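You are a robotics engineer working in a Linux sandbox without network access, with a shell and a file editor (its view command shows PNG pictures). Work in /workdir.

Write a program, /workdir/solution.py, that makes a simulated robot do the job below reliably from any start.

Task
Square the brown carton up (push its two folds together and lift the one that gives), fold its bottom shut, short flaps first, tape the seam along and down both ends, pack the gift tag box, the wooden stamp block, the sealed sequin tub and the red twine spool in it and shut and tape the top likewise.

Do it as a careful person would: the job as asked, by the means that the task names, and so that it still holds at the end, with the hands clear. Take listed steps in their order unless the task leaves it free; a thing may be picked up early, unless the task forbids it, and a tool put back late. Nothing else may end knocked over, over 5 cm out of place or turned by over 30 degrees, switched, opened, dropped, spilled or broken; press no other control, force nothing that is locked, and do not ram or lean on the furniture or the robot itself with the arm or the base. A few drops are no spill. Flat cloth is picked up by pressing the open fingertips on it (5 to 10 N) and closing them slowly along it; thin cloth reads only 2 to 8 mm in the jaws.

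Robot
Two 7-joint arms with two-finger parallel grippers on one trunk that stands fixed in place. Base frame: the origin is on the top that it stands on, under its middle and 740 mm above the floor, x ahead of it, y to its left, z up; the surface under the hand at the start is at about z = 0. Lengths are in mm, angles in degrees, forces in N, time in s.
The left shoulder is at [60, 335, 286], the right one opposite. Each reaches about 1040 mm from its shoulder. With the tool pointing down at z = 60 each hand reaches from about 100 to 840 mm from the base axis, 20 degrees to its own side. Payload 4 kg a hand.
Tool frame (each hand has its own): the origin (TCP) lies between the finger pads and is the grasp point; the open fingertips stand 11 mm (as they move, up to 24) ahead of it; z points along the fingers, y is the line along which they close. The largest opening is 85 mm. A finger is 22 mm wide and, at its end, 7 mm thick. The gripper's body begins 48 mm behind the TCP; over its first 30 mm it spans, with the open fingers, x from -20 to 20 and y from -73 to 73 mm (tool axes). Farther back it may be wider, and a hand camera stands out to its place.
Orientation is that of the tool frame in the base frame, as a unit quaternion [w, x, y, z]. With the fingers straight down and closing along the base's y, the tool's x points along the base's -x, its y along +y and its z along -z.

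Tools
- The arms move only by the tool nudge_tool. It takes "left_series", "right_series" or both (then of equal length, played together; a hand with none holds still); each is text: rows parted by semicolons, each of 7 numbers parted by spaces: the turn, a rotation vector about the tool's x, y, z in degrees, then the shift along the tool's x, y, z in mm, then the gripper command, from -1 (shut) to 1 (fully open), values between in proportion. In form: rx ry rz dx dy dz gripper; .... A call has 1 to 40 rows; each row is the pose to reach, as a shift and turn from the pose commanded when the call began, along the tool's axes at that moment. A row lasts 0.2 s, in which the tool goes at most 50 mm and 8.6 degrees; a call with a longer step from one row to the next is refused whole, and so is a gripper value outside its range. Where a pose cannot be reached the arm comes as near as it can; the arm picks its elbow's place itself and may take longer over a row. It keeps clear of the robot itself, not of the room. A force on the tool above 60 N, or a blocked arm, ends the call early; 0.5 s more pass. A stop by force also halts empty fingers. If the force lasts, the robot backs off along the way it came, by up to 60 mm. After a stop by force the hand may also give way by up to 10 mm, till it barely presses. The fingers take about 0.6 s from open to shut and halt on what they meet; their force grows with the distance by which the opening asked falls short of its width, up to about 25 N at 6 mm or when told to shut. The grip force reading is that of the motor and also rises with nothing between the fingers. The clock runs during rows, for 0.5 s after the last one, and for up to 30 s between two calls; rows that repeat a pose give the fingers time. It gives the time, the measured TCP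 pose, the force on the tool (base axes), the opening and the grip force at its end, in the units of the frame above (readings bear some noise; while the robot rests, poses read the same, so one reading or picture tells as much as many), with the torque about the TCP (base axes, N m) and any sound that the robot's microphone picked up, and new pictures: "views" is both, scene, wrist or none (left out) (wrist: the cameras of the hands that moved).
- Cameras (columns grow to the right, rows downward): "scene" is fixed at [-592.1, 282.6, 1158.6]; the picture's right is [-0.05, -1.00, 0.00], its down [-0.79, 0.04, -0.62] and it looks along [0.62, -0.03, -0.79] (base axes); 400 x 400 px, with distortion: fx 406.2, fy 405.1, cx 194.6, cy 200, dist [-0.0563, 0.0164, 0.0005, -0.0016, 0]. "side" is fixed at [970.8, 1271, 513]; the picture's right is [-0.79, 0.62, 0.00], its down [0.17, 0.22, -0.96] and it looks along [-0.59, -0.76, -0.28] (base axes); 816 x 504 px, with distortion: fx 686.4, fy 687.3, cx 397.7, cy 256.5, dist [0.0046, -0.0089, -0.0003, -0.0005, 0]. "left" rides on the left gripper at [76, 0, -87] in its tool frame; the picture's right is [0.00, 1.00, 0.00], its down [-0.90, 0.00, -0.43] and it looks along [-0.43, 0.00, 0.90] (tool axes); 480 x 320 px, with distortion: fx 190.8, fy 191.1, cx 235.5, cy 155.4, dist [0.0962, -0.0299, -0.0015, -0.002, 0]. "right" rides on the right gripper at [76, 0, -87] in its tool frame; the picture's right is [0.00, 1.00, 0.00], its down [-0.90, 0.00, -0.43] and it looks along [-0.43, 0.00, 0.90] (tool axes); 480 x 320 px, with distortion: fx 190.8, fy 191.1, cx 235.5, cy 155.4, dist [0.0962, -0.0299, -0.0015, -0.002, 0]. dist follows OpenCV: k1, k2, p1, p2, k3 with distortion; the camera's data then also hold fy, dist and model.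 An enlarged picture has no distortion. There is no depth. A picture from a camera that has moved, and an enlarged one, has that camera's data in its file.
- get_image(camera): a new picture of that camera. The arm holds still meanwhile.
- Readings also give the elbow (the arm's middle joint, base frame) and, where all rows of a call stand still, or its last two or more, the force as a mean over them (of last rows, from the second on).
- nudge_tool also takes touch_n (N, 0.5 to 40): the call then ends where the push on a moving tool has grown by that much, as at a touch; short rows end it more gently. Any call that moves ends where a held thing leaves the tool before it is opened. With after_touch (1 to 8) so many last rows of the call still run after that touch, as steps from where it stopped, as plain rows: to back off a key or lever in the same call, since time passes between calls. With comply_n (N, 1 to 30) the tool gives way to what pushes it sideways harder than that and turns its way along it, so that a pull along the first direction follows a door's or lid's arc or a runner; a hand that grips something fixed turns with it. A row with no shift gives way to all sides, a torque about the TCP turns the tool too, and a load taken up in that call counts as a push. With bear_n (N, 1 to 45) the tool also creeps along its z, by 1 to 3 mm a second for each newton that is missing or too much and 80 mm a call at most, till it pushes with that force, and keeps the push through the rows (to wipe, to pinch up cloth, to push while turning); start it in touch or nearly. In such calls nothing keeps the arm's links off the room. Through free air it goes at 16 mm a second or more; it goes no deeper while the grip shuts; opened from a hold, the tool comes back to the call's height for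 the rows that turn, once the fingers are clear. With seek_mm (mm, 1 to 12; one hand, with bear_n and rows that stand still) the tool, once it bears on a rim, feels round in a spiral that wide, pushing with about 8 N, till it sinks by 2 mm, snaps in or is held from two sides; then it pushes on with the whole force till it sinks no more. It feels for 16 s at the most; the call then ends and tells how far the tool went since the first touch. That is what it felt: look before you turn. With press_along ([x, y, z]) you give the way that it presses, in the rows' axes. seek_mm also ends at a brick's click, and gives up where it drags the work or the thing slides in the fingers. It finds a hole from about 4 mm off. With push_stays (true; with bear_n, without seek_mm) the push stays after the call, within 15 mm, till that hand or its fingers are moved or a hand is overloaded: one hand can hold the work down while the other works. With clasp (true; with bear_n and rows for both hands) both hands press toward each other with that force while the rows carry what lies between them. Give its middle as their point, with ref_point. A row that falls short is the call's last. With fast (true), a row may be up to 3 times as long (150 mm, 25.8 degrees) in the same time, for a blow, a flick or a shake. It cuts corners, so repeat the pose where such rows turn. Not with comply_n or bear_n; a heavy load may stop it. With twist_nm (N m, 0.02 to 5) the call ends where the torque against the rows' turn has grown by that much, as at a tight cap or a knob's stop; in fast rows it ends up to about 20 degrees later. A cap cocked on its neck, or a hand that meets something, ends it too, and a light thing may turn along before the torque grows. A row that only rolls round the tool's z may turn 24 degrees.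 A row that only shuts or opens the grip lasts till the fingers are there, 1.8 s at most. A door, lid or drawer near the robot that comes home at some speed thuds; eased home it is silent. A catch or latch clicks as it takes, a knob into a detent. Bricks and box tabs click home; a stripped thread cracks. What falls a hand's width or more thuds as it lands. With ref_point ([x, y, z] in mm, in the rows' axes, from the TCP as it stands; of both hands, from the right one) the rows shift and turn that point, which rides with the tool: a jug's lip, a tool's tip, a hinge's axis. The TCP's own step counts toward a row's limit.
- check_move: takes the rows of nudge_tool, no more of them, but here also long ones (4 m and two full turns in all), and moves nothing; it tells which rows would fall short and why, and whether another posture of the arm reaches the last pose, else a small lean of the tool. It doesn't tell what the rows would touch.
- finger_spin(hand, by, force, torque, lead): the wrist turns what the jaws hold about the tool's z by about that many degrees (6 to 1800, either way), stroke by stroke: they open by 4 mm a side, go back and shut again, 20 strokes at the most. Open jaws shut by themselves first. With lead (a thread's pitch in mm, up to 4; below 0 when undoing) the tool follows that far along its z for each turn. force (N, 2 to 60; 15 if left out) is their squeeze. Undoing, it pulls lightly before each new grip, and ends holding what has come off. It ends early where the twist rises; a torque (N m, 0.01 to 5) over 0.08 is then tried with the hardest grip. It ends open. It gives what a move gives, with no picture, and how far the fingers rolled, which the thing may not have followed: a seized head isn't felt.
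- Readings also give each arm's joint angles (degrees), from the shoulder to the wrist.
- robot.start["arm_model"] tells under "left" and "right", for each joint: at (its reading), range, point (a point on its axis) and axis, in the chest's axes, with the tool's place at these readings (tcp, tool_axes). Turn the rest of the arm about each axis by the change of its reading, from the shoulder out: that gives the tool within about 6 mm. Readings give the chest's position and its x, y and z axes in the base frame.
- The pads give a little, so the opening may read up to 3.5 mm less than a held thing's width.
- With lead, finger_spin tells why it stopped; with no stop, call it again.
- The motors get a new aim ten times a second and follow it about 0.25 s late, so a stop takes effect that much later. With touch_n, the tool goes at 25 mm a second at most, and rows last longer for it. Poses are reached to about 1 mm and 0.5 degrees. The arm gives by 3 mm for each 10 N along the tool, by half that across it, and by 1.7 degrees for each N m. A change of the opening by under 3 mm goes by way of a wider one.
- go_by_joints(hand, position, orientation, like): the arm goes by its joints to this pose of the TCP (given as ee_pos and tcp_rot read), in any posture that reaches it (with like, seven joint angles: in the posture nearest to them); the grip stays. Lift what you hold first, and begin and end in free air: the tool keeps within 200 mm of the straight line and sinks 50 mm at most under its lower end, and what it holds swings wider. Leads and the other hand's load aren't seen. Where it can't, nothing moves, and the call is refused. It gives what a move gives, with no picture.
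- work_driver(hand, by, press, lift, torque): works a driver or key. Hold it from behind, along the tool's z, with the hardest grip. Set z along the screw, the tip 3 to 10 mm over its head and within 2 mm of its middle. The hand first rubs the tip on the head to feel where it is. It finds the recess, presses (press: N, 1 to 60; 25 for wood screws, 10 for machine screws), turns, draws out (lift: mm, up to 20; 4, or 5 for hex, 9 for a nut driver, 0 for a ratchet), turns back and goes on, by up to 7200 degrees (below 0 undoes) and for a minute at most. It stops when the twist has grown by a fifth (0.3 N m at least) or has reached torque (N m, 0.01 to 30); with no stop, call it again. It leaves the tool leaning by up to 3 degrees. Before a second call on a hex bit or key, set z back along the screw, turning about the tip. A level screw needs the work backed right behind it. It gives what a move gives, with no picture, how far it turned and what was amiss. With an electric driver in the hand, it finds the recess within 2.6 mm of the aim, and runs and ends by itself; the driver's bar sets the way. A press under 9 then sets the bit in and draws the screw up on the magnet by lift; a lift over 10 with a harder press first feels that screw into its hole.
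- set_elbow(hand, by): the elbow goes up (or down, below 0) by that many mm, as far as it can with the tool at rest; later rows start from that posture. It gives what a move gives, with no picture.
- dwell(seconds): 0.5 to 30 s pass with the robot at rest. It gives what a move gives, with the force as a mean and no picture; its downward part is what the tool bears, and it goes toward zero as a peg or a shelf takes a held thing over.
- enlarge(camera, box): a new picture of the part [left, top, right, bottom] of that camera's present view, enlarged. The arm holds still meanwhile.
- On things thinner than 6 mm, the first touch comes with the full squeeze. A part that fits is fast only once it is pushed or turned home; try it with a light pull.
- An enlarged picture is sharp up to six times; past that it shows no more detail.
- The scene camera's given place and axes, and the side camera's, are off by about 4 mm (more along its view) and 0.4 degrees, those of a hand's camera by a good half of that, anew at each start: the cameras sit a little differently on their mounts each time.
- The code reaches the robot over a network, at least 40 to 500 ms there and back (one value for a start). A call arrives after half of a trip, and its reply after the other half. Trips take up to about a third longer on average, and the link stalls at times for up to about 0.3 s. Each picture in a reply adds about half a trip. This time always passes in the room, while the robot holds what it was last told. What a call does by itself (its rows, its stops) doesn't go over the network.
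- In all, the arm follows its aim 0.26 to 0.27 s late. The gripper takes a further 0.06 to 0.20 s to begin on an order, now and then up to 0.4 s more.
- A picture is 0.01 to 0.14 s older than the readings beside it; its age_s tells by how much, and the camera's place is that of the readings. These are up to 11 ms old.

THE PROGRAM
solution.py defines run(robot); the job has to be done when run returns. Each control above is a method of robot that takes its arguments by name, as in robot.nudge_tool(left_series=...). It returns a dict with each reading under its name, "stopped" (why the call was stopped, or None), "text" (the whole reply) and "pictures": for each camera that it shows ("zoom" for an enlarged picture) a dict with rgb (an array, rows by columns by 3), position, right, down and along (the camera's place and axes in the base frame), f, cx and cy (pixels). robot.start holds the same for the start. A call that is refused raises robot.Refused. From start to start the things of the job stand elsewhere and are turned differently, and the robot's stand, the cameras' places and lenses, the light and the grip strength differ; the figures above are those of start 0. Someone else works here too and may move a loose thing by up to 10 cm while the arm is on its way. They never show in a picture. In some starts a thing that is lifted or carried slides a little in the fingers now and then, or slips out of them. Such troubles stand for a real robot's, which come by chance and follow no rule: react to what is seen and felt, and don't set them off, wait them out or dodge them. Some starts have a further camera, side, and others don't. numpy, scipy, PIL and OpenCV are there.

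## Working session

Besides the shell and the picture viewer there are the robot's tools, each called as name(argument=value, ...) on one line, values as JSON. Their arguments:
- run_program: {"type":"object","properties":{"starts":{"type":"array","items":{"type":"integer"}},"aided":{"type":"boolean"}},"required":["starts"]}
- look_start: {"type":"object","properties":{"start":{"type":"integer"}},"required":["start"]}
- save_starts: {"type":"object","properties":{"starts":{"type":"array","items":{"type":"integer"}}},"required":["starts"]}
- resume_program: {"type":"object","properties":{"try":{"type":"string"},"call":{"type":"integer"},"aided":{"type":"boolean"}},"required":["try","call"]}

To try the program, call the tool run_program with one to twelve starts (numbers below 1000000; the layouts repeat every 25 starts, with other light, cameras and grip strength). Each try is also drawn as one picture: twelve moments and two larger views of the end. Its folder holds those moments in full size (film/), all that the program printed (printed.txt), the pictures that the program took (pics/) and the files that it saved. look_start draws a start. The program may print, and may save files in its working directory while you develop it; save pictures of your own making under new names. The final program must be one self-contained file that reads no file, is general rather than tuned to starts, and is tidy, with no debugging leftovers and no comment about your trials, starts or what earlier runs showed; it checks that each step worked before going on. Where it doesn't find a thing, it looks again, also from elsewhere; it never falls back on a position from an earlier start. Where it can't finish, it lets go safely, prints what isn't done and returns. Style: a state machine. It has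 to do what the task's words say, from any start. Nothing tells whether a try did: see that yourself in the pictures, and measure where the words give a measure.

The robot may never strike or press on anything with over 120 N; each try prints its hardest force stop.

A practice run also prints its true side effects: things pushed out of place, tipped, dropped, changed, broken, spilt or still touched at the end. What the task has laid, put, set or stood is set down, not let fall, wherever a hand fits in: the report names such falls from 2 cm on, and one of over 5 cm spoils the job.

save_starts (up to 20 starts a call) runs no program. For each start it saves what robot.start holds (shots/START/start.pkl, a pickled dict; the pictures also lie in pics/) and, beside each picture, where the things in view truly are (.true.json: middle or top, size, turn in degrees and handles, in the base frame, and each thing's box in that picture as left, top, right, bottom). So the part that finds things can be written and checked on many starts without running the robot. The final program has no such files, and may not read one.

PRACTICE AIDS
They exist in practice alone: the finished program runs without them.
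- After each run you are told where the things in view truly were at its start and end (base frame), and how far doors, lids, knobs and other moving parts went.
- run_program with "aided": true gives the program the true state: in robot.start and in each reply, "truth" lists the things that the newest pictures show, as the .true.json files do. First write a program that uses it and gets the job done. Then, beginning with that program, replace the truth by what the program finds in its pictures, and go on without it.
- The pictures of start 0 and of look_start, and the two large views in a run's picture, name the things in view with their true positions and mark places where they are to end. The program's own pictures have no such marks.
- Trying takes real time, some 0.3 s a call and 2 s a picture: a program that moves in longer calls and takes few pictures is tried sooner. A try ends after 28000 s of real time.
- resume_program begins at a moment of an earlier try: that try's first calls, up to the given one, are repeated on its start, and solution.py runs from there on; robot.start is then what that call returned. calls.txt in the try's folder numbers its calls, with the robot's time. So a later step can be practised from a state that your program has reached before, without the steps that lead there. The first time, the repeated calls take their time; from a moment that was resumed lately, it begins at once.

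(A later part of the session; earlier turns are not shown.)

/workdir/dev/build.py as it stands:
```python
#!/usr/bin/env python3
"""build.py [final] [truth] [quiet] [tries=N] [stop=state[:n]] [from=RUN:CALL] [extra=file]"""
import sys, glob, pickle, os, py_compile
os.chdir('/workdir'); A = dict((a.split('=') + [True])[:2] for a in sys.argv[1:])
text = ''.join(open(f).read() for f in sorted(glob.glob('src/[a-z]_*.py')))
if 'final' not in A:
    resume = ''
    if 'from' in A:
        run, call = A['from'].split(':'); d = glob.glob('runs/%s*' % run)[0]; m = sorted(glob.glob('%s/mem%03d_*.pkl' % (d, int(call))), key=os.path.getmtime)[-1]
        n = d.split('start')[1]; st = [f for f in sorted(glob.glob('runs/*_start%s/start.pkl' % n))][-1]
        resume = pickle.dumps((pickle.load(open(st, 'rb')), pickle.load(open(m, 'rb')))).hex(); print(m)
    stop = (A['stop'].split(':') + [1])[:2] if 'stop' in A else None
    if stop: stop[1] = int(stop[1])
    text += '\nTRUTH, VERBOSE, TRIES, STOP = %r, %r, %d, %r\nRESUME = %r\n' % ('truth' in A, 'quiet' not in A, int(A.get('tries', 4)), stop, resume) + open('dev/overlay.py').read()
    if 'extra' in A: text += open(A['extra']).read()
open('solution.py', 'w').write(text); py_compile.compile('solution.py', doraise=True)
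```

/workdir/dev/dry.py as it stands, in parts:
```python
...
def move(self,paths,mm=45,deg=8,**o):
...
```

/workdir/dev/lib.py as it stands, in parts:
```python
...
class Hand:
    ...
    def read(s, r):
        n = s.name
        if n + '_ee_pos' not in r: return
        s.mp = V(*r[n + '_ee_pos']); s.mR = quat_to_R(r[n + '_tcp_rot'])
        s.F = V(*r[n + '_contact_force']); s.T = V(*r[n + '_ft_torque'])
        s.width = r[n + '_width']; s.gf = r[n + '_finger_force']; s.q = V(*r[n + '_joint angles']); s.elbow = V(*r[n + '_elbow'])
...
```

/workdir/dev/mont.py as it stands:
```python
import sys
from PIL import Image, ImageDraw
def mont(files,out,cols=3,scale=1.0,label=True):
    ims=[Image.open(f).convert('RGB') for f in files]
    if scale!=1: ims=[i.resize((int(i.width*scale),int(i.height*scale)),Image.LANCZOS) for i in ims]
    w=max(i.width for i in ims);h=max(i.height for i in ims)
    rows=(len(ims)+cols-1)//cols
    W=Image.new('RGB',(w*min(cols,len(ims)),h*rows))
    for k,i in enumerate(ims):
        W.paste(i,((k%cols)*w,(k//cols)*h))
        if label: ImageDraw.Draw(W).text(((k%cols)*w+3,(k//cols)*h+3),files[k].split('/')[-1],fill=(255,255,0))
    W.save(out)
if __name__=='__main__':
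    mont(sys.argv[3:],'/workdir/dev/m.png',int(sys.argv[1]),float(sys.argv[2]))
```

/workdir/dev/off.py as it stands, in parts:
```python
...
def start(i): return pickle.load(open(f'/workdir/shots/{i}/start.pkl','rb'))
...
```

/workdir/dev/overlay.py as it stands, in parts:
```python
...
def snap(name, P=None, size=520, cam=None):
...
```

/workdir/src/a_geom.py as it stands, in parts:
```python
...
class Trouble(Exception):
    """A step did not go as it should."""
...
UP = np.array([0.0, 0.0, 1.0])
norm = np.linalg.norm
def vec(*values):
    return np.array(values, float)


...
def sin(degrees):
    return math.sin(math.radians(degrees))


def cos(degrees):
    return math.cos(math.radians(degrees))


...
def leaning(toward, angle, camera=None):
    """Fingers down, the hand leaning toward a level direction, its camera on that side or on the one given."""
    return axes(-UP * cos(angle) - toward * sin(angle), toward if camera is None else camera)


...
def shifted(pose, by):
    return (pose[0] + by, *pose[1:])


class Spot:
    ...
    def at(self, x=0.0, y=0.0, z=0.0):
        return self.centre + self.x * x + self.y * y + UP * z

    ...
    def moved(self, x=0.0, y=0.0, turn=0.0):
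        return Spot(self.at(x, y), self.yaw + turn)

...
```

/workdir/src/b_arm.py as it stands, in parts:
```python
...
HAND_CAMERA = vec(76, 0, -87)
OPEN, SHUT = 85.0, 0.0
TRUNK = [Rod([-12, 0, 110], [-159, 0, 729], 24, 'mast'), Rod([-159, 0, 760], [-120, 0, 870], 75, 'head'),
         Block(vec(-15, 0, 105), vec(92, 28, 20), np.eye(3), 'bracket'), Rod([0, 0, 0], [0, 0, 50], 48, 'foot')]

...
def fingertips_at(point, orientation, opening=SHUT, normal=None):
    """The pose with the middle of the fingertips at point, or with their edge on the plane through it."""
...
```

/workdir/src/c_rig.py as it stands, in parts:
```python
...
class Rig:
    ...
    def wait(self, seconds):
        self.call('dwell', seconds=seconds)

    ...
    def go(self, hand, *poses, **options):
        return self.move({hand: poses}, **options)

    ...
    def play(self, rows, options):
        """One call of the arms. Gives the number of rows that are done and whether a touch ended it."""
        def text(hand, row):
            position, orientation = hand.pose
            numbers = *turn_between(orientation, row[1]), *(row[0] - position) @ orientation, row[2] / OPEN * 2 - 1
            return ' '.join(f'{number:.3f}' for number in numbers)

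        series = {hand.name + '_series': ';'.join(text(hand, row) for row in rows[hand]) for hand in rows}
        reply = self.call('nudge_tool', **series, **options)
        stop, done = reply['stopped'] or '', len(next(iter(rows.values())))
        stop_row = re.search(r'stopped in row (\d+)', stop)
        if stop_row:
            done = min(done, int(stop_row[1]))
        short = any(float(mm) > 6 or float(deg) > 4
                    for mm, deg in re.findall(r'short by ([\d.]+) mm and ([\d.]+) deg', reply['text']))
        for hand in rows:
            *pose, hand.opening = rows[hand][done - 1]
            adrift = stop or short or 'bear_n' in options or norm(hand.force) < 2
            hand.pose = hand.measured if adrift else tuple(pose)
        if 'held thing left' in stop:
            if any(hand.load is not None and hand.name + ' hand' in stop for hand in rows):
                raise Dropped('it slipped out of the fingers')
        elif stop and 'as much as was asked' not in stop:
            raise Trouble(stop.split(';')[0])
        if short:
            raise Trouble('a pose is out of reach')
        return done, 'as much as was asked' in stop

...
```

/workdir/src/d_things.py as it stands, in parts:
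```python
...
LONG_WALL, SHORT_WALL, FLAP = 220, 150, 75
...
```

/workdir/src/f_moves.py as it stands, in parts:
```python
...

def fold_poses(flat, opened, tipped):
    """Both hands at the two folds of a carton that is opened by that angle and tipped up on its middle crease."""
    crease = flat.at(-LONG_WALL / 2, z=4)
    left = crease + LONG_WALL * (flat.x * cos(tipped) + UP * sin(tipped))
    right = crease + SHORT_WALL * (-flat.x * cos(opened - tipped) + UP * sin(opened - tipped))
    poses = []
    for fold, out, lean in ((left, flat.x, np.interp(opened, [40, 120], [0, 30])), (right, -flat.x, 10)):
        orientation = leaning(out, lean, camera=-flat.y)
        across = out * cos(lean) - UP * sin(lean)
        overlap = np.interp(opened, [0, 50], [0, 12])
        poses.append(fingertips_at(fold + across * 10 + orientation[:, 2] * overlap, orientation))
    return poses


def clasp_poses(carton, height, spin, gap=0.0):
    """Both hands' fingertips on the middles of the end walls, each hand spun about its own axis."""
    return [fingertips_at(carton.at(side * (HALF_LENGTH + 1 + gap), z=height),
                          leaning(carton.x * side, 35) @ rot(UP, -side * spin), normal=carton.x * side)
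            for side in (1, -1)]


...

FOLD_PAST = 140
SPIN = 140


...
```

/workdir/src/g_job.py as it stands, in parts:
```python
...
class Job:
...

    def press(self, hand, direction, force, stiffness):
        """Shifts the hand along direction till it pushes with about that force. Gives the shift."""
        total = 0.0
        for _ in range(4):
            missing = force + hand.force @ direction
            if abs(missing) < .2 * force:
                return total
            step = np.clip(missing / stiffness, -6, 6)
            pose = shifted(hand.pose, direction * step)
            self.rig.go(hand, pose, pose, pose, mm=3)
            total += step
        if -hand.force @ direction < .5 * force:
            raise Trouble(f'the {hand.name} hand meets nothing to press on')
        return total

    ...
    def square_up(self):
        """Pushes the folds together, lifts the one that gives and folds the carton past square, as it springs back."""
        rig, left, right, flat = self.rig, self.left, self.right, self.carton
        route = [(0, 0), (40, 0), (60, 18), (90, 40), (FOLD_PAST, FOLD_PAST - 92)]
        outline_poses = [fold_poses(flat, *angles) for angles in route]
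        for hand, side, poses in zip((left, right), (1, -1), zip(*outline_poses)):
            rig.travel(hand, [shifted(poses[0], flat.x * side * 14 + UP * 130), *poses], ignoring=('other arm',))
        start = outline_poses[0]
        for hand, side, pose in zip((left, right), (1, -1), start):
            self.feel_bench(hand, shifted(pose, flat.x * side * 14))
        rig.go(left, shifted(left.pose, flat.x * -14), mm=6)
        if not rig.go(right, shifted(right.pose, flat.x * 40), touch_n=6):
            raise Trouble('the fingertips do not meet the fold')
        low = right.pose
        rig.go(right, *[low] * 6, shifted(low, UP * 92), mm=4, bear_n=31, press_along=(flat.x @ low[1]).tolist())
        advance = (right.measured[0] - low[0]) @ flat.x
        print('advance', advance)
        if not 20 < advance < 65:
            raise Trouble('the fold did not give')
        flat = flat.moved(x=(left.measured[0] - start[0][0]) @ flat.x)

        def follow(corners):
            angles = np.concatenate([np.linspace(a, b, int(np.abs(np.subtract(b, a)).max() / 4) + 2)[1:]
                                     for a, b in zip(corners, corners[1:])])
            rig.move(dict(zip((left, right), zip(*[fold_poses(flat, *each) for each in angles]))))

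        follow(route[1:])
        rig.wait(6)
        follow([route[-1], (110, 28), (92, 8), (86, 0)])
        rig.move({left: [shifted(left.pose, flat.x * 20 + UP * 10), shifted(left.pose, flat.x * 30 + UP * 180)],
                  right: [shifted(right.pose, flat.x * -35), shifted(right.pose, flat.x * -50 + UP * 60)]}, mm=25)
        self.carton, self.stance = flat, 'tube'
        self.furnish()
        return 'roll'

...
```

```bash
cd /workdir; tail -22 runs/021_start13/printed.txt | cut -c1-170; cat runs/022_start13/printed.txt | cut -c1-170;  cat runs/023_start13/printed.txt | cut -c1-170
```

```text
#10 t20 r [249.9 214.3  76.7] err 6.9/0.6 F [-0.3 -0.6 -0.1] w 85.1 q [ -94  -53 -145   75  -31   62   -2]  
[385.4 -13.4   0. ]
#11 t22 r [71.4 77.1 80.9] err 1.1/0.5 F [-0.3  0.3  0.7] w 43.4 q [ -69  -36 -142  112  -32   43   -7]  
#12 t23 r [72.4 76.7 24. ] err 0.6/0.2 F [-0.6 -0.2 -0.2] w 43.4 q [ -73  -42 -148  113  -38   35   -2]  
#13 t24 l [384.8 495.1 334. ] err 0.0/0.0 F [ 1.2 -0.4  0.1] w 42.2 q [   0    8   31   94   -4   79 -148]  
posture left [-14.  12.  -5. 127.   2.  41. -40.] score -8 -8 tray ball 30 joint room 10
#16 t33 travelled left [350.  375.2 149.7] [ -0.  12.  10. 128.  -3.  41. -34.] margin 22 score -8
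#17 t35 l [349.8 376.2  23.6] err 0.9/0.1 F [-0.7 -0.2 -0.9] w 42.1 q [ -6  32   4 135 -10  12 -28]  
#18 t37 r [85.1 90.  24.2] err 11.8/0.2 F [-0.3 -0.4 -0.1] w 43.4 q [ -75  -44 -148  111  -38   37   -1] stopped in row 1 (right hand): touch 
    brown carton [268, 289, 2] yaw -133 tilt 0, back B=0, back T=0, back wall=178, front B=0, front T=0, left B=0, left T=0, left wall=2, right B=0
#20 t39 r [87.2 92.7 24. ] err 3.4/0.7 F [-6.  -6.5  1. ] w 43.4 q [ -75  -44 -148  110  -38   38   -1]  
   L [353.5 379.4  25.2] [3.8 4.8 0.5]
    brown carton [271, 292, 2] yaw -133 tilt 0, back B=0, back T=0, back wall=178, front B=0, front T=0, left B=0, left T=0, left wall=2, right B=0
#22 t41 r [90.3 96.  23.5] err 4.6/0.5 F [ -9.2 -12.7   2.6] w 43.4 q [ -76  -45 -147  108  -38   39   -1]  
   L [357.  381.8  25.9] [ 7.2 10.   1.4]
    brown carton [274, 295, 3] yaw -133 tilt 0, back B=0, back T=0, back wall=178, front B=0, front T=0, left B=0, left T=0, left wall=2, right B=0
#24 t43 r [93.2 99.3 23.3] err 4.4/0.7 F [-13.1 -16.8   3.7] w 43.4 q [ -76  -45 -147  107  -38   41   -1]  
   L [360.2 384.2  26.9] [10.3 15.1  2.4]
    brown carton [277, 298, 3] yaw -133 tilt 1, back B=0, back T=0, back wall=178, front B=0, front T=0, left B=0, left T=0, left wall=2, right B=0
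#26 t44 r [ 96.3 102.4  22.6] err 4.4/0.9 F [-18.2 -21.6   5.3] w 43.4 q [ -77  -46 -147  106  -37   42   -1]  
   L [363.2 386.6  27.9] [13.9 19.7  3.1]
    brown carton [280, 300, 3] yaw -133 tilt 1, back B=0, back T=0, back wall=178, front B=0, front T=0, left B=0, left T=0, left wall=2, right B=0
#27 t46 r [ 98.4 104.3  35.5] err 3.5/0.3 F [-16.9 -22.5   1.1] w 42.9 q [ -76  -45 -146  105  -36   44   -2]  
   L [365.5 387.5  27. ] [18.  20.7  0.7]
    brown carton [283, 301, 3] yaw -133 tilt 1, back B=0, back T=0.4, back wall=173.5, front B=0.2, front T=0.1, left B=0, left T=0, left wall=6.5, right B=0.1
#29 t48 r [ 99.8 106.1  51.7] err 2.6/0.2 F [-16.6 -21.7   3.7] w 42.9 q [ -76  -43 -144  104  -35   47   -3]  
   L [365.6 387.7  26.9] [17.2 21.8 -1.4]
    brown carton [282, 301, 3] yaw -133 tilt 1, back B=0, back T=0.4, back wall=167.2, front T=0.1, left B=0, left T=0, left wall=12.8, right B=0.1, right T=-0
#31 t51 r [102.6 109.1  68. ] err 4.3/0.4 F [-16.6 -21.6   5.8] w 42.9 q [ -75  -42 -143  103  -34   49   -4]  
   L [365.6 387.7  26.7] [18.2 20.9 -0.6]
    brown carton [282, 301, 3] yaw -133 tilt 1, back B=0, back T=0.4, back wall=160.6, front T=0.1, left B=0, left T=0, left wall=19.4, right B=0.1, right T=-0
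#33 t53 r [106.3 113.3  85. ] err 5.9/0.4 F [-15.6 -20.9   8.5] w 43.6 q [ -74  -41 -141  102  -32   51   -5]  
   L [365.2 387.3  26.6] [17.  21.  -1.5]
    brown carton [282, 300, 3] yaw -134 tilt 1, back B=0, back T=0.4, back wall=153.6, front T=0.1, left B=0, left T=0, left wall=26.4, right B=0.1, right T=-0
#35 t55 r [111.7 119.6 102.1] err 8.6/0.4 F [-13.6 -17.7  11.4] w 43.6 q [ -74  -40 -140  100  -31   54   -6]  
   L [364.5 387.   26.5] [16.8 20.5 -1.1]
    brown carton [281, 300, 3] yaw -134 tilt 1, back T=0.4, back wall=146.1, front B=0.2, front T=0.1, left B=0, left T=0, left wall=33.9, right B=0.1, right T=-0
[108.5 121.3 101.9] [111.5 119.5 101.9]
#37 t58 r [145.4 153.9 138.6] err 9.6/1.4 F [-3.2 -3.4  1.1] w 40.9 q [ -77  -40 -138   91  -29   61   -6]  
   L [352.2 378.   24.5] [ 3.6  4.1 -0.1]
    brown carton [267, 288, 6] yaw -133 tilt 2, back B=0.1, back T=0.4, back wall=114.6, front B=0.4, front T=0.1, left B=0, left T=0, left wall=65.4, right T=-0.1
#39 t61 r [165.4 176.1 159.4] err 7.3/0.8 F [-10.  -15.9   1.4] w 40.9 q [ -81  -42 -138   83  -28   67   -6]  
   L [360.3 384.   29.4] [13.7 17.   6.5]
    brown carton [248, 268, 10] yaw -133 tilt 4, back B=1, back T=0.4, back wall=94, front T=0.1, left B=0, left T=0, left wall=86, right B=0, right T=-0.1
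#41 t63 r [163.9 174.2 159.7] err 32.5/0.9 F [-2.8 -4.2  1. ] w 40.9 q [ -81  -41 -138   83  -29   67   -6] stopped in row 1 (right hand): the held thing left the tool 
    brown carton [256, 277, 11] yaw -133 tilt 5, back B=0.9, back T=0.4, back wall=100.2, front T=0.1, left B=0, left T=0, left wall=79.8, right B=0, right T=-0.1
#43 t66 r [150.9 160.3 180.1] err 1.1/0.3 F [-0.6 -0.8 -0.7] w 42.7 q [ -78  -38 -137   85  -27   68   -8]  
    brown carton [274, 296, 23] yaw -133 tilt 11, back B=0.8, back T=0.4, back wall=125, front B=0.4, front T=0.1, left B=0, left T=0, left wall=55, right T=-0.1
    brown carton [274, 296, 23] yaw -133 tilt 11, back B=0.8, back T=0.4, back wall=125, front B=0.4, front T=0.1, left B=0, left T=0, left wall=55, right T=-0.1
```

```bash
cd /workdir; python3 - <<'E'
s=open('src/f_moves.py').read()
old=s[s.index("def fold_poses"):s.index("def clasp_poses")]
new='''def fold_poses(flat, opened, tipped, bite=0.0):
    """Both hands at the two folds of a carton that is opened by that angle and tipped up on its middle crease."""
    crease = flat.at(-LONG_WALL / 2, z=2)
    left = crease + LONG_WALL * (flat.x * cos(tipped) + UP * sin(tipped))
    right = crease + SHORT_WALL * (-flat.x * cos(opened - tipped) + UP * sin(opened - tipped))
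    poses = []
    for fold, out, lean in ((left, flat.x, np.interp(opened, [40, 120], [0, 30])), (right, -flat.x, 8)):
        orientation = leaning(out, lean, camera=-flat.y)
        across = out * cos(lean) - UP * sin(lean)
        overlap = np.interp(fold[2], [2, 12, 110], [-8 * sin(lean), 0, 10])
        poses.append(fingertips_at(fold + across * 7 - out * bite + orientation[:, 2] * overlap, orientation))
    return poses


'''
s=s.replace(old,new)
open('src/f_moves.py','w').write(s)
s=open('src/g_job.py').read()
old=s[s.index("        low = right.pose"):s.index("        rig.move({left: [shifted(left.pose, flat.x * 20 + UP * 10)")]
new='''        self.press(right, flat.x, 38, .8, most=20, within=.06)
        rig.go(right, shifted(right.pose, UP * 94), mm=4)
        if -right.force @ flat.x > 27:
            raise Trouble('the fold did not give')
        flat = flat.moved(x=(left.measured[0] - start[0][0]) @ flat.x)

        def follow(corners):
            angles = np.concatenate([np.linspace(a, b, int(np.abs(np.subtract(b, a)).max() / 4) + 2)[1:]
                                     for a, b in zip(corners, corners[1:])])
            rig.move(dict(zip((left, right), zip(*[fold_poses(flat, *each, bite=6) for each in angles]))))
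            snap('fold')

        snap('lift')
        follow(route[1:3])
        follow(route[2:4])
        follow(route[3:])
        rig.wait(6)
        follow([route[-1], (112, 22), (98, 3), (80, 0)])
'''
s=s.replace(old,new)
old=s[s.index("    def press(self"):s.index("            pose = shifted(hand.pose, direction * step)")]
new='''    def press(self, hand, direction, force, stiffness, most=6, within=.2):
        """Shifts the hand along direction till it pushes with about that force. Gives the shift."""
        total = 0.0
        for _ in range(6):
            missing = force + hand.force @ direction
            if abs(missing) < within * force:
                return total
            step = np.clip(missing / stiffness, -most, most)
'''
s=s.replace(old,new)
s=s.replace("route = [(0, 0), (40, 0), (60, 18), (90, 40), (FOLD_PAST, FOLD_PAST - 92)]","route = [(0, 0), (40, 0), (58, 20), (90, 38), (FOLD_PAST, FOLD_PAST - 88)]")
open('src/g_job.py','w').write(s)
E
python3 dev/build.py truth tries=1 stop=fold_shut from=046_start13:43
```

```text
runs/046_start13/mem043_square_up.pkl
```

resume_program(try="046_start13", call=43, aided=true)

```text
start 13: the program ran to its end; ended at 143 s after 23 calls; force stops 0; side effects: order tray was pushed out of place; picture: runs/047_start13/film.png
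truly, at the start (base frame, mm): brown carton middle [113.0, 198.0, 2.0], turned -135.0 degrees; gift tag box middle [307.0, 579.0, 20.0], turned 48.0 degrees; brown carton inside top [82.0, 230.0, 79.0], turned -135.0 degrees; wooden stamp block middle [396.0, 427.0, 16.0], turned 41.0 degrees; sealed sequin tub middle [458.0, 497.0, 29.0], turned 45.0 degrees; red twine spool middle [375.0, 526.0, 34.0], turned -135.0 degrees; carton leaflet middle [325.0, -14.0, 133.0], turned -135.0 degrees; order tray middle [371.0, 515.0, 5.0], turned 45.0 degrees
truly, at the end (base frame, mm): brown carton middle [307.0, 311.0, 2.0], turned -136.0 degrees; gift tag box middle [350.0, 621.0, 20.0], turned 48.0 degrees; brown carton inside top [276.0, 343.0, 79.0], turned -136.0 degrees; wooden stamp block middle [438.0, 469.0, 16.0], turned 41.0 degrees; sealed sequin tub middle [500.0, 538.0, 29.0], turned 45.0 degrees; red twine spool middle [417.0, 568.0, 34.0], turned -135.0 degrees; brown carton left wall middle [332.0, 336.0, 8.0], turned to 2.0 degrees (shut 90.0, open 0.0); brown carton right wall middle [175.0, 182.0, 4.0], turned to 2.0 degrees (shut 90.0, open 0.0); brown carton left bottom flap middle [272.0, 396.0, 8.0], turned to 0.0 degrees (shut 90.0, open 0.0); brown carton left top flap middle [391.0, 275.0, 8.0], turned to 0.0 degrees (shut 90.0, open 0.0); brown carton back wall middle [200.0, 206.0, 11.0], turned to 178.0 degrees (shut 90.0, open 0.0); brown carton right bottom flap middle [115.0, 242.0, 4.0], turned to -0.0 degrees (shut 90.0, open 0.0); brown carton right top flap middle [234.0, 121.0, 4.0], turned to 0.0 degrees (shut 90.0, open 0.0); brown carton front bottom flap middle [245.0, 375.0, 2.0], turned to 0.0 degrees (shut 90.0, open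 0.0); brown carton front top flap middle [369.0, 248.0, 2.0], turned to 0.1 degrees (shut 90.0, open 0.0); brown carton back bottom flap middle [138.0, 270.0, 11.0], turned to 0.0 degrees (shut 90.0, open 0.0)
truly, parts that move: brown carton left top flap turns from 90 (shut) to 0 (open) degrees: 0 at the start, 0 to 0 on the way, 0 at the end; brown carton left wall turns from 90 (shut) to 0 (open) degrees: 2 at the start, 2 to 2 on the way, 2 at the end; brown carton front top flap turns from 90 (shut) to 0 (open) degrees: 0 at the start, 0 to 0.1 on the way, 0.1 at the end; brown carton left bottom flap turns from 90 (shut) to 0 (open) degrees: 0 at the start, 0 to 0 on the way, 0 at the end; brown carton front bottom flap turns from 90 (shut) to 0 (open) degrees: 0 at the start, 0 to 0 on the way, 0 at the end; brown carton back top flap turns from 90 (shut) to 0 (open) degrees: 0 at the start, 0 to 0 on the way, 0 at the end; brown carton back wall turns from 90 (shut) to 0 (open) degrees: 178 at the start, 178 to 178 on the way, 178 at the end; brown carton back bottom flap turns from 90 (shut) to 0 (open) degrees: 0 at the start, 0 to 0 on the way, 0 at the end
square_up: stopped in row 7 (right hand): the arm was blocked (hand on something outside)
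== over at call 66, t 143 square_up
```

```bash
cd /workdir; tail -14 runs/047_start13/log.txt | cut -c1-170; python3 dev/mont.py 3 1 runs/047_start13/film/0[7-9]* runs/047_start13/film/1*; ls runs/047_start13/film
```

```text
#56 t125 n l [544.   -5.   25.2] F [-0.3 -0.1  0.2] w0 [-29  37 -25 128  42  23  14] 
#57 t126 n r [128.3  -4.7  32.8] F [-0.6 -0.9  0.1] w0 [ -70  -41 -147  115  142  -28   83] 
#58 t128 n r [129.3  -3.5  24.1] F [-0.1  0.4  0.9] w0 [ -71  -42 -148  116  141  -25   85] stopped in row 1 (right hand): touch
#59 t129 n r [129.   -4.5  25.7] F [ 0.  -0.1 -0.2] w0 [ -71  -42 -148  116  141  -25   85] 
#60 t130 n l [530.5  -5.   25.1] F [ 0.8 -0.2  1.6] w0 [-27  36 -24 130  42  21  12] 
#61 t132 n r [143.6  -5.2  25.8] F [-0.1 -0.6  0.9] w0 [ -72  -43 -147  114  141  -28   86] stopped in row 1 (right hand): touch
#62 t135 n r [152.9  -4.9  24.7] F [-16.5   0.6   3.2] w0 [ -73  -44 -147  111  142  -30   86] 
#63 t138 n r [160.2  -6.2  24. ] F [-27.4  -0.3   6.5] w0 [ -74  -45 -146  109  142  -33   87] 
#64 t140 n r [161.2  -6.4  24.2] F [-1.3  1.3  1.5] w0 [ -76  -46 -146  107  142  -37   87] stopped in row 7 (right hand): the arm was blocked (hand on something outside)
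square_up: stopped in row 7 (right hand): the arm was blocked (hand on something outside)
#65 t142 n l [544.2  -2.7  90.6] F [0.3 0.1 0.9] w0 [-36  27 -35 127  32  32  21] 
#66 t143 n r [160.2  -6.4  83.2] F [ 1.2 -0.2 -0.7] w0 [ -72  -40 -141  105  148  -45   83] 
Given up. Done: []
== over at call 66, t 143 square_up
00_0s.png
01_13s.png
02_24s.png
03_37s.png
04_53s.png
05_68s.png
06_83s.png
07_96s.png
08_108s.png
09_115s.png
10_129s.png
11_143s.png
```

View /workdir/dev/m.png

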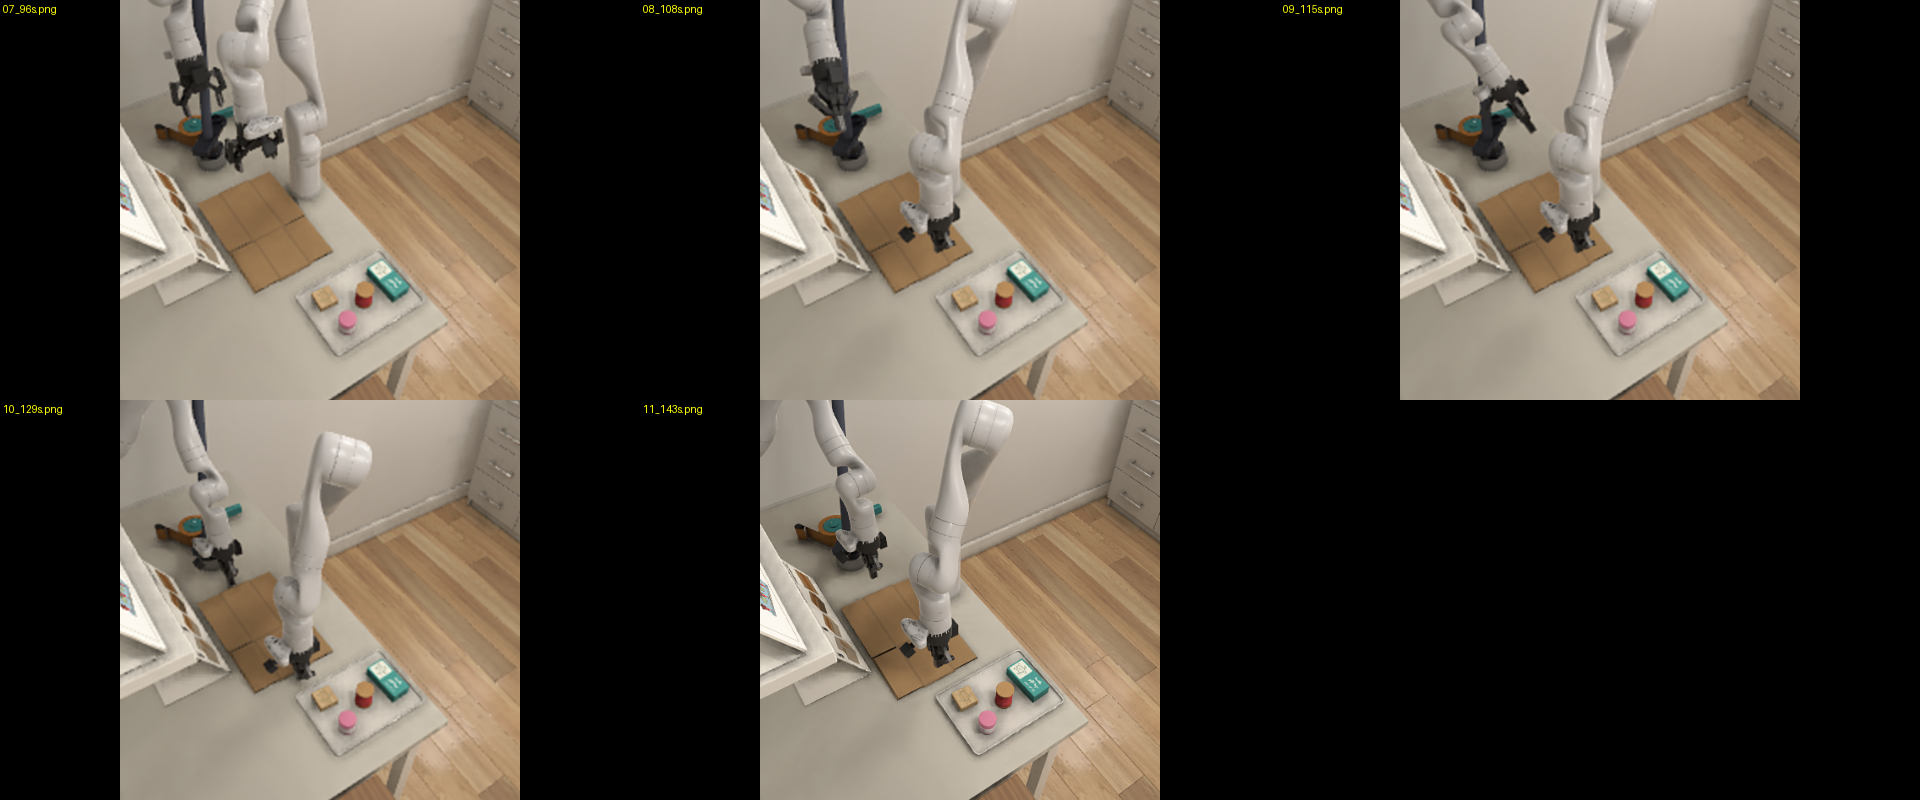

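```bash
cd /workdir; python3 - <<'E'
s=open('src/g_job.py').read()
old=s[s.index("        self.press(right, flat.x, 38"):s.index("        def follow(corners):")]
new='''        low = right.pose
        rig.go(right, *[low] * 10, shifted(low, UP * 54), mm=3, bear_n=42, press_along=(flat.x @ low[1]).tolist())
        flat = flat.moved(x=BITE)

'''
s=s.replace(old,new)
s=s.replace("bite=6)","BITE)")
s=s.replace("""        snap('lift')
""","""        snap('lift')
        follow([(22, 0), route[1]])
        if -right.force @ flat.x > 24:
            raise Trouble('the fold did not give')
""")
s=s.replace("""    def press(self, hand, direction, force, stiffness, most=6, within=.2):""","""    def press(self, hand, direction, force, stiffness):""").replace("within * force",".2 * force").replace("-most, most","-6, 6")
open('src/g_job.py','w').write(s)
s=open('src/f_moves.py').read()
s=s.replace("FOLD_PAST = 140\n","FOLD_PAST = 140\nBITE = 7\n")
open('src/f_moves.py','w').write(s)
s=open('src/c_rig.py').read()
s=s.replace("""        if 'held thing left' in stop:
""","""        if stop and 'as much as was asked' not in stop:
            self.left.pose, self.right.pose = self.left.measured, self.right.measured
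        if 'held thing left' in stop:
""")
open('src/c_rig.py','w').write(s)
E
python3 dev/build.py truth tries=1 stop=fold_shut from=046_start13:43
```

```text
runs/046_start13/mem043_square_up.pkl
```

resume_program(try="046_start13", call=43, aided=true)

```text
start 13: the program ran to its end; ended at 140 s after 21 calls; force stops 0; side effects: order tray was pushed out of place; picture: runs/048_start13/film.png
truly, at the start (base frame, mm): brown carton middle [113.0, 198.0, 2.0], turned -135.0 degrees; gift tag box middle [307.0, 579.0, 20.0], turned 48.0 degrees; brown carton inside top [82.0, 230.0, 79.0], turned -135.0 degrees; wooden stamp block middle [396.0, 427.0, 16.0], turned 41.0 degrees; sealed sequin tub middle [458.0, 497.0, 29.0], turned 45.0 degrees; red twine spool middle [375.0, 526.0, 34.0], turned -135.0 degrees; carton leaflet middle [325.0, -14.0, 133.0], turned -135.0 degrees; order tray middle [371.0, 515.0, 5.0], turned 45.0 degrees
truly, at the end (base frame, mm): brown carton middle [306.0, 308.0, 2.0], turned -135.0 degrees; gift tag box middle [350.0, 621.0, 20.0], turned 48.0 degrees; brown carton inside top [275.0, 340.0, 79.0], turned -135.0 degrees; wooden stamp block middle [438.0, 469.0, 16.0], turned 41.0 degrees; sealed sequin tub middle [500.0, 538.0, 29.0], turned 45.0 degrees; red twine spool middle [417.0, 568.0, 34.0], turned -135.0 degrees; brown carton left wall middle [331.0, 333.0, 8.0], turned to 2.0 degrees (shut 90.0, open 0.0); brown carton left bottom flap middle [272.0, 393.0, 8.0], turned to 0.0 degrees (shut 90.0, open 0.0); brown carton left top flap middle [391.0, 273.0, 8.0], turned to 0.0 degrees (shut 90.0, open 0.0); brown carton back wall middle [200.0, 203.0, 11.0], turned to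 178.0 degrees (shut 90.0, open 0.0); brown carton right bottom flap middle [115.0, 238.0, 4.0], turned to 0.0 degrees (shut 90.0, open 0.0); brown carton right top flap middle [235.0, 118.0, 4.0], turned to 0.1 degrees (shut 90.0, open 0.0); brown carton front bottom flap middle [244.0, 372.0, 2.0], turned to 0.1 degrees (shut 90.0, open 0.0); brown carton front top flap middle [369.0, 245.0, 2.0], turned to 0.1 degrees (shut 90.0, open 0.0); brown carton back bottom flap middle [137.0, 266.0, 11.0], turned to 0.1 degrees (shut 90.0, open 0.0); brown carton back top flap middle [263.0, 140.0, 11.0], turned to 0.0 degrees (shut 90.0, open 0.0)
truly, parts that move: brown carton back wall turns from 90 (shut) to 0 (open) degrees: 178 at the start, 178 to 178 on the way, 178 at the end; brown carton left wall turns from 90 (shut) to 0 (open) degrees: 2 at the start, 2 to 2 on the way, 2 at the end; brown carton front top flap turns from 90 (shut) to 0 (open) degrees: 0.1 at the start, 0.1 to 0.1 on the way, 0.1 at the end; brown carton back top flap turns from 90 (shut) to 0 (open) degrees: 0 at the start, 0 to 0 on the way, 0 at the end; brown carton left top flap turns from 90 (shut) to 0 (open) degrees: 0 at the start, 0 to 0 on the way, 0 at the end; brown carton front bottom flap turns from 90 (shut) to 0 (open) degrees: 0 at the start, 0 to 0.1 on the way, 0.1 at the end; brown carton back bottom flap turns from 90 (shut) to 0 (open) degrees: 0 at the start, 0 to 0.1 on the way, 0.1 at the end; brown carton left bottom flap turns from 90 (shut) to 0 (open) degrees: 0 at the start, 0 to 0 on the way, 0 at the end
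square_up: stopped in row 21 (right hand): the arm was blocked (hand on something outside)
== over at call 64, t 140 square_up
```

```bash
cd /workdir; d=$(ls -d runs/* | tail -1); sed -n '/^#61/,$p' $d/log.txt | cut -c1-150
```

```text
#61 t132 n r [144.7  -4.2  25.8] F [-1.6  0.1  0.7] w0 [ -72  -43 -148  113  142  -27   85] stopped in row 1 (right hand): touch
#62 t137 n r [168.1  -3.   48.2] F [-0.2  0.6 -0.6] w0 [ -77  -45 -144  102  145  -47   86] stopped in row 21 (right hand): the arm was blocked (hand 
square_up: stopped in row 21 (right hand): the arm was blocked (hand on something outside)
#63 t138 n l [550.3  -2.8  90.5] F [ 0.6 -0.1  0.2] w0 [-36  28 -34 127  33  31  21] 
#64 t140 n r [167.1  -3.2 107.8] F [ 0.5  0.2 -0.1] w0 [ -74  -39 -140   99  150  -54   82] 
Given up. Done: []
== over at call 64, t 140 square_up
```

```bash
cd /workdir; python3 - <<'E'
s=open('src/f_moves.py').read()
old=s[s.index("    for fold, out, lean in ((left"):s.index("def clasp_poses")]
new='''    for fold, out, lean in ((left, flat.x, np.interp(opened, [45, 120], [0, 30])), (right, -flat.x, tipped * .4)):
        orientation = leaning(out, lean, camera=flat.x)
        across = out * cos(lean) - UP * sin(lean)
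        overlap = np.interp(fold[2], [2, 12, 110], [-22 * sin(lean), 0, 8])
        poses.append(fingertips_at(fold + across * 11 - out * bite + orientation[:, 2] * overlap, orientation, 42))
    return poses


'''
s=s.replace(old,new)
open('src/f_moves.py','w').write(s)
s=open('src/g_job.py').read()
s=s.replace("""        rig.go(right, *[low] * 10, shifted(low, UP * 54), mm=3, bear_n=42, press_along=(flat.x @ low[1]).tolist())
""","""        rig.go(right, *[low] * 10, shifted(low, UP * 15), mm=3, bear_n=33, press_along=(flat.x @ low[1]).tolist())
        snap('lift')
        rig.go(right, shifted(right.pose, UP * 39), mm=3, bear_n=33, press_along=(flat.x @ low[1]).tolist())
""")
open('src/g_job.py','w').write(s)
E
python3 dev/build.py truth tries=1 stop=fold_shut from=046_start13:43
```

```text
runs/046_start13/mem043_square_up.pkl
```

resume_program(try="046_start13", call=43, aided=true)

```text
start 13: the program ran to its end; ended at 139 s after 22 calls; force stops 1, the hardest at 60 N; side effects: order tray was pushed out of place; picture: runs/049_start13/film.png
truly, at the start (base frame, mm): brown carton middle [113.0, 198.0, 2.0], turned -135.0 degrees; gift tag box middle [307.0, 579.0, 20.0], turned 48.0 degrees; brown carton inside top [82.0, 230.0, 79.0], turned -135.0 degrees; wooden stamp block middle [396.0, 427.0, 16.0], turned 41.0 degrees; sealed sequin tub middle [458.0, 497.0, 29.0], turned 45.0 degrees; red twine spool middle [375.0, 526.0, 34.0], turned -135.0 degrees; carton leaflet middle [325.0, -14.0, 133.0], turned -135.0 degrees; order tray middle [371.0, 515.0, 5.0], turned 45.0 degrees
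truly, at the end (base frame, mm): brown carton middle [304.0, 309.0, 2.0], turned -136.0 degrees; gift tag box middle [350.0, 621.0, 20.0], turned 48.0 degrees; brown carton inside top [273.0, 340.0, 79.0], turned -136.0 degrees; wooden stamp block middle [438.0, 469.0, 16.0], turned 41.0 degrees; sealed sequin tub middle [500.0, 538.0, 29.0], turned 45.0 degrees; red twine spool middle [417.0, 568.0, 34.0], turned -135.0 degrees; brown carton left wall middle [330.0, 334.0, 16.0], turned to 8.3 degrees (shut 90.0, open 0.0); brown carton left top flap middle [389.0, 273.0, 16.0], turned to 0.1 degrees (shut 90.0, open 0.0); brown carton left bottom flap middle [270.0, 394.0, 16.0], turned to 0.1 degrees (shut 90.0, open 0.0); brown carton right wall middle [172.0, 179.0, 13.0], turned to 8.3 degrees (shut 90.0, open 0.0); brown carton back wall middle [198.0, 205.0, 27.0], turned to 171.7 degrees (shut 90.0, open 0.0); brown carton front top flap middle [366.0, 245.0, 2.0], turned to 0.5 degrees (shut 90.0, open 0.0); brown carton front bottom flap middle [242.0, 372.0, 2.0], turned to 0.2 degrees (shut 90.0, open 0.0); brown carton right bottom flap middle [113.0, 240.0, 13.0], turned to 0.1 degrees (shut 90.0, open 0.0); order tray middle [413.0, 557.0, 5.0], turned 45.0 degrees; brown carton back bottom flap middle [136.0, 268.0, 27.0], turned to 0.0 degrees (shut 90.0, open 0.0)
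truly, parts that move: brown carton back wall turns from 90 (shut) to 0 (open) degrees: 178 at the start, 134.1 to 178 on the way, 171.7 at the end; brown carton left wall turns from 90 (shut) to 0 (open) degrees: 2 at the start, 2 to 45.9 on the way, 8.3 at the end; brown carton front top flap turns from 90 (shut) to 0 (open) degrees: 0.1 at the start, 0.1 to 0.8 on the way, 0.5 at the end; brown carton back top flap turns from 90 (shut) to 0 (open) degrees: 0 at the start, 0 to 0 on the way, 0 at the end; brown carton left top flap turns from 90 (shut) to 0 (open) degrees: 0 at the start, 0 to 0.1 on the way, 0.1 at the end; brown carton front bottom flap turns from 90 (shut) to 0 (open) degrees: 0 at the start, 0 to 0.4 on the way, 0.2 at the end; brown carton back bottom flap turns from 90 (shut) to 0 (open) degrees: 0 at the start, 0 to 0 on the way, 0 at the end; brown carton left bottom flap turns from 90 (shut) to 0 (open) degrees: 0 at the start, 0 to 0.1 on the way, 0.1 at the end
square_up: stopped in row 5 (right hand): the force on the tool passed its limit at 60 N (the readings are from after the stop)
== over at call 65, t 139 square_up
```

```bash
cd /workdir; d=$(ls -d runs/* | tail -1); tail -n +8 $d/log.txt | cut -c1-130
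```

```text
#50 t114 g r [128.6  -4.8 153.3] F [ 0.7 -1.  -0.6] w42 [ -70  -30 -141  103  -23   55  -16] 
#51 t116 n l [547.8  -5.   31.4] F [-0.4  0.1  1.2] w42 [-21  34 -13 128  21  20 -55] 
#52 t117 n l [548.4  -3.9  22.3] F [0.  0.3 1.7] w42 [-19  35 -12 128  21  18 -56] stopped in row 1 (left hand): touch
#53 t118 n l [548.   -4.4  23.2] F [0.6 1.1 0.1] w42 [-20  35 -12 128  21  18 -55] 
#54 t120 n r [129.6  -5.4  30.6] F [0.2 0.2 0.5] w42 [ -76  -43 -150  109  -34   37   -7] 
#55 t121 n r [128.9  -5.6  22.3] F [ 0.2 -0.5  0.6] w42 [ -77  -44 -150  110  -36   36   -6] stopped in row 1 (right hand): touch
#56 t122 n r [128.6  -4.8  23.2] F [ 0.  -0.4 -0.2] w42 [ -77  -44 -150  110  -36   36   -6] 
#57 t124 n l [534.3  -4.1  24. ] F [ 1.1  0.  -0.1] w42 [-18  34 -11 130  21  17 -57] 
#58 t126 n r [145.4  -5.2  22.5] F [-0.4 -0.8  0.2] w42 [ -78  -45 -150  107  -35   39   -5] stopped in row 1 (right hand): touch
#59 t130 n r [165.   -6.   33.4] F [-28.5   1.9   1.3] w43 [ -80  -46 -148  101  -34   46   -5] 
    truth: carton [435, -2, 4] yaw -135 tilt 1, left wall=6.6
#61 t134 n r [175.8  -5.5  77.3] F [-27.5   2.2   8.1] w43 [ -80  -43 -145   97  -31   54   -7] 
    truth: carton [434, -1, 4] yaw -135 tilt 1, left wall=24.3
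#63 t136 n l [555.1  -0.6  27.2] F [ 2.7 -0.1  1.3] w42 [-16  34  -8 130  22  15 -57] stopped in row 5 (right hand): the force on 
#63 t136 n r [192.6  -6.8 107.6] F [-2.9  0.6  0.4] w42 [ -76  -40 -141   97  -29   52   -9] 
square_up: stopped in row 5 (right hand): the force on the tool passed its limit at 60 N (the readings are from after the stop)
#64 t138 n l [554.2  -0.9  86.6] F [ 2.4  0.1 -0.9] w42 [-22  25 -16 127  17  27 -52] 
#65 t139 n r [193.6  -7.2 167.5] F [0.6 0.3 0.2] w42 [ -74  -35 -138   93  -25   60  -12] 
Given up. Done: []
== over at call 65, t 139 square_up
```

```bash
cd /workdir; python3 - <<'E'
s=open('src/c_rig.py').read()
s=s.replace("""            adrift = stop or short or 'bear_n' in options or norm(hand.force) < 2
            hand.pose = hand.measured if adrift else tuple(pose)
""","""            hand.pose = hand.measured if stop or short or norm(hand.force) < 2 else tuple(pose)
            if 'bear_n' in options and not stop:
                hand.pose = shifted(hand.measured, -GIVE * hand.force)
""")
open('src/c_rig.py','w').write(s)
s=open('src/b_arm.py').read()
s=s.replace("OPEN, SHUT = 85.0, 0.0\n","OPEN, SHUT = 85.0, 0.0\nGIVE = vec(.65, .65, .3)                # how far a hand that points down gives, in mm for each N\n")
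open('src/b_arm.py','w').write(s)
s=open('src/g_job.py').read()
s=s.replace("""        rig.go(right, *[low] * 10, shifted(low, UP * 15), mm=3, bear_n=33, press_along=(flat.x @ low[1]).tolist())
        snap('lift')
        rig.go(right, shifted(right.pose, UP * 39), mm=3, bear_n=33, press_along=(flat.x @ low[1]).tolist())
""","""        rig.go(right, *[low] * 10, shifted(low, UP * 54), mm=3, bear_n=33, press_along=(flat.x @ low[1]).tolist())
""")
open('src/g_job.py','w').write(s)
E
python3 dev/build.py truth tries=1 stop=fold_shut from=046_start13:43
```

```text
runs/046_start13/mem043_square_up.pkl
```

resume_program(try="046_start13", call=43, aided=true)

```text
start 13: the program ran to its end; ended at 218 s after 62 calls; force stops 0; side effects: order tray was pushed out of place; picture: runs/050_start13/film.png
truly, at the start (base frame, mm): brown carton middle [113.0, 198.0, 2.0], turned -135.0 degrees; gift tag box middle [307.0, 579.0, 20.0], turned 48.0 degrees; brown carton inside top [82.0, 230.0, 79.0], turned -135.0 degrees; wooden stamp block middle [396.0, 427.0, 16.0], turned 41.0 degrees; sealed sequin tub middle [458.0, 497.0, 29.0], turned 45.0 degrees; red twine spool middle [375.0, 526.0, 34.0], turned -135.0 degrees; carton leaflet middle [325.0, -14.0, 133.0], turned -135.0 degrees; order tray middle [371.0, 515.0, 5.0], turned 45.0 degrees
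truly, at the end (base frame, mm): brown carton middle [263.0, 319.0, 127.0], turned -135.0 degrees; gift tag box middle [350.0, 621.0, 20.0], turned 48.0 degrees; brown carton inside top [317.0, 265.0, 171.0], turned -135.0 degrees; wooden stamp block middle [438.0, 469.0, 16.0], turned 41.0 degrees; sealed sequin tub middle [500.0, 538.0, 29.0], turned 45.0 degrees; red twine spool middle [417.0, 568.0, 34.0], turned -135.0 degrees; brown carton right bottom flap middle [242.0, 189.0, 211.0], turned to 0.1 degrees (shut 90.0, open 0.0); brown carton left bottom flap middle [400.0, 347.0, 211.0], turned to 0.0 degrees (shut 90.0, open 0.0); brown carton right wall middle [242.0, 189.0, 127.0], turned to 93.4 degrees (shut 90.0, open 0.0); brown carton left wall middle [400.0, 347.0, 127.0], turned to 93.4 degrees (shut 90.0, open 0.0); brown carton front bottom flap middle [263.0, 319.0, 215.0], turned to 0.1 degrees (shut 90.0, open 0.0); brown carton back bottom flap middle [378.0, 217.0, 215.0], turned to 0.0 degrees (shut 90.0, open 0.0); brown carton right top flap middle [242.0, 189.0, 42.0], turned to -0.0 degrees (shut 90.0, open 0.0); brown carton left top flap middle [400.0, 347.0, 42.0], turned to 0.0 degrees (shut 90.0, open 0.0); brown carton back wall middle [378.0, 217.0, 127.0], turned to 86.6 degrees (shut 90.0, open 0.0); carton leaflet middle [325.0, -14.0, 133.0], turned -135.0 degrees
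truly, parts that move: brown carton back wall turns from 90 (shut) to 0 (open) degrees: 178 at the start, 45 to 178 on the way, 86.6 at the end; brown carton left wall turns from 90 (shut) to 0 (open) degrees: 2 at the start, 2 to 135.1 on the way, 93.4 at the end; brown carton front top flap turns from 90 (shut) to 0 (open) degrees: 0.1 at the start, 0.1 to 6.8 on the way, 1.8 at the end; brown carton back top flap turns from 90 (shut) to 0 (open) degrees: 0 at the start, 0 to 0 on the way, 0 at the end; brown carton left top flap turns from 90 (shut) to 0 (open) degrees: 0 at the start, 0 to 0 on the way, 0 at the end; brown carton front bottom flap turns from 90 (shut) to 0 (open) degrees: 0 at the start, 0 to 0.2 on the way, 0.1 at the end; brown carton back bottom flap turns from 90 (shut) to 0 (open) degrees: 0 at the start, 0 to 0 on the way, 0 at the end; brown carton left bottom flap turns from 90 (shut) to 0 (open) degrees: 0 at the start, 0 to 0 on the way, 0 at the end
== over at call 105, t 217 fold_shut
```

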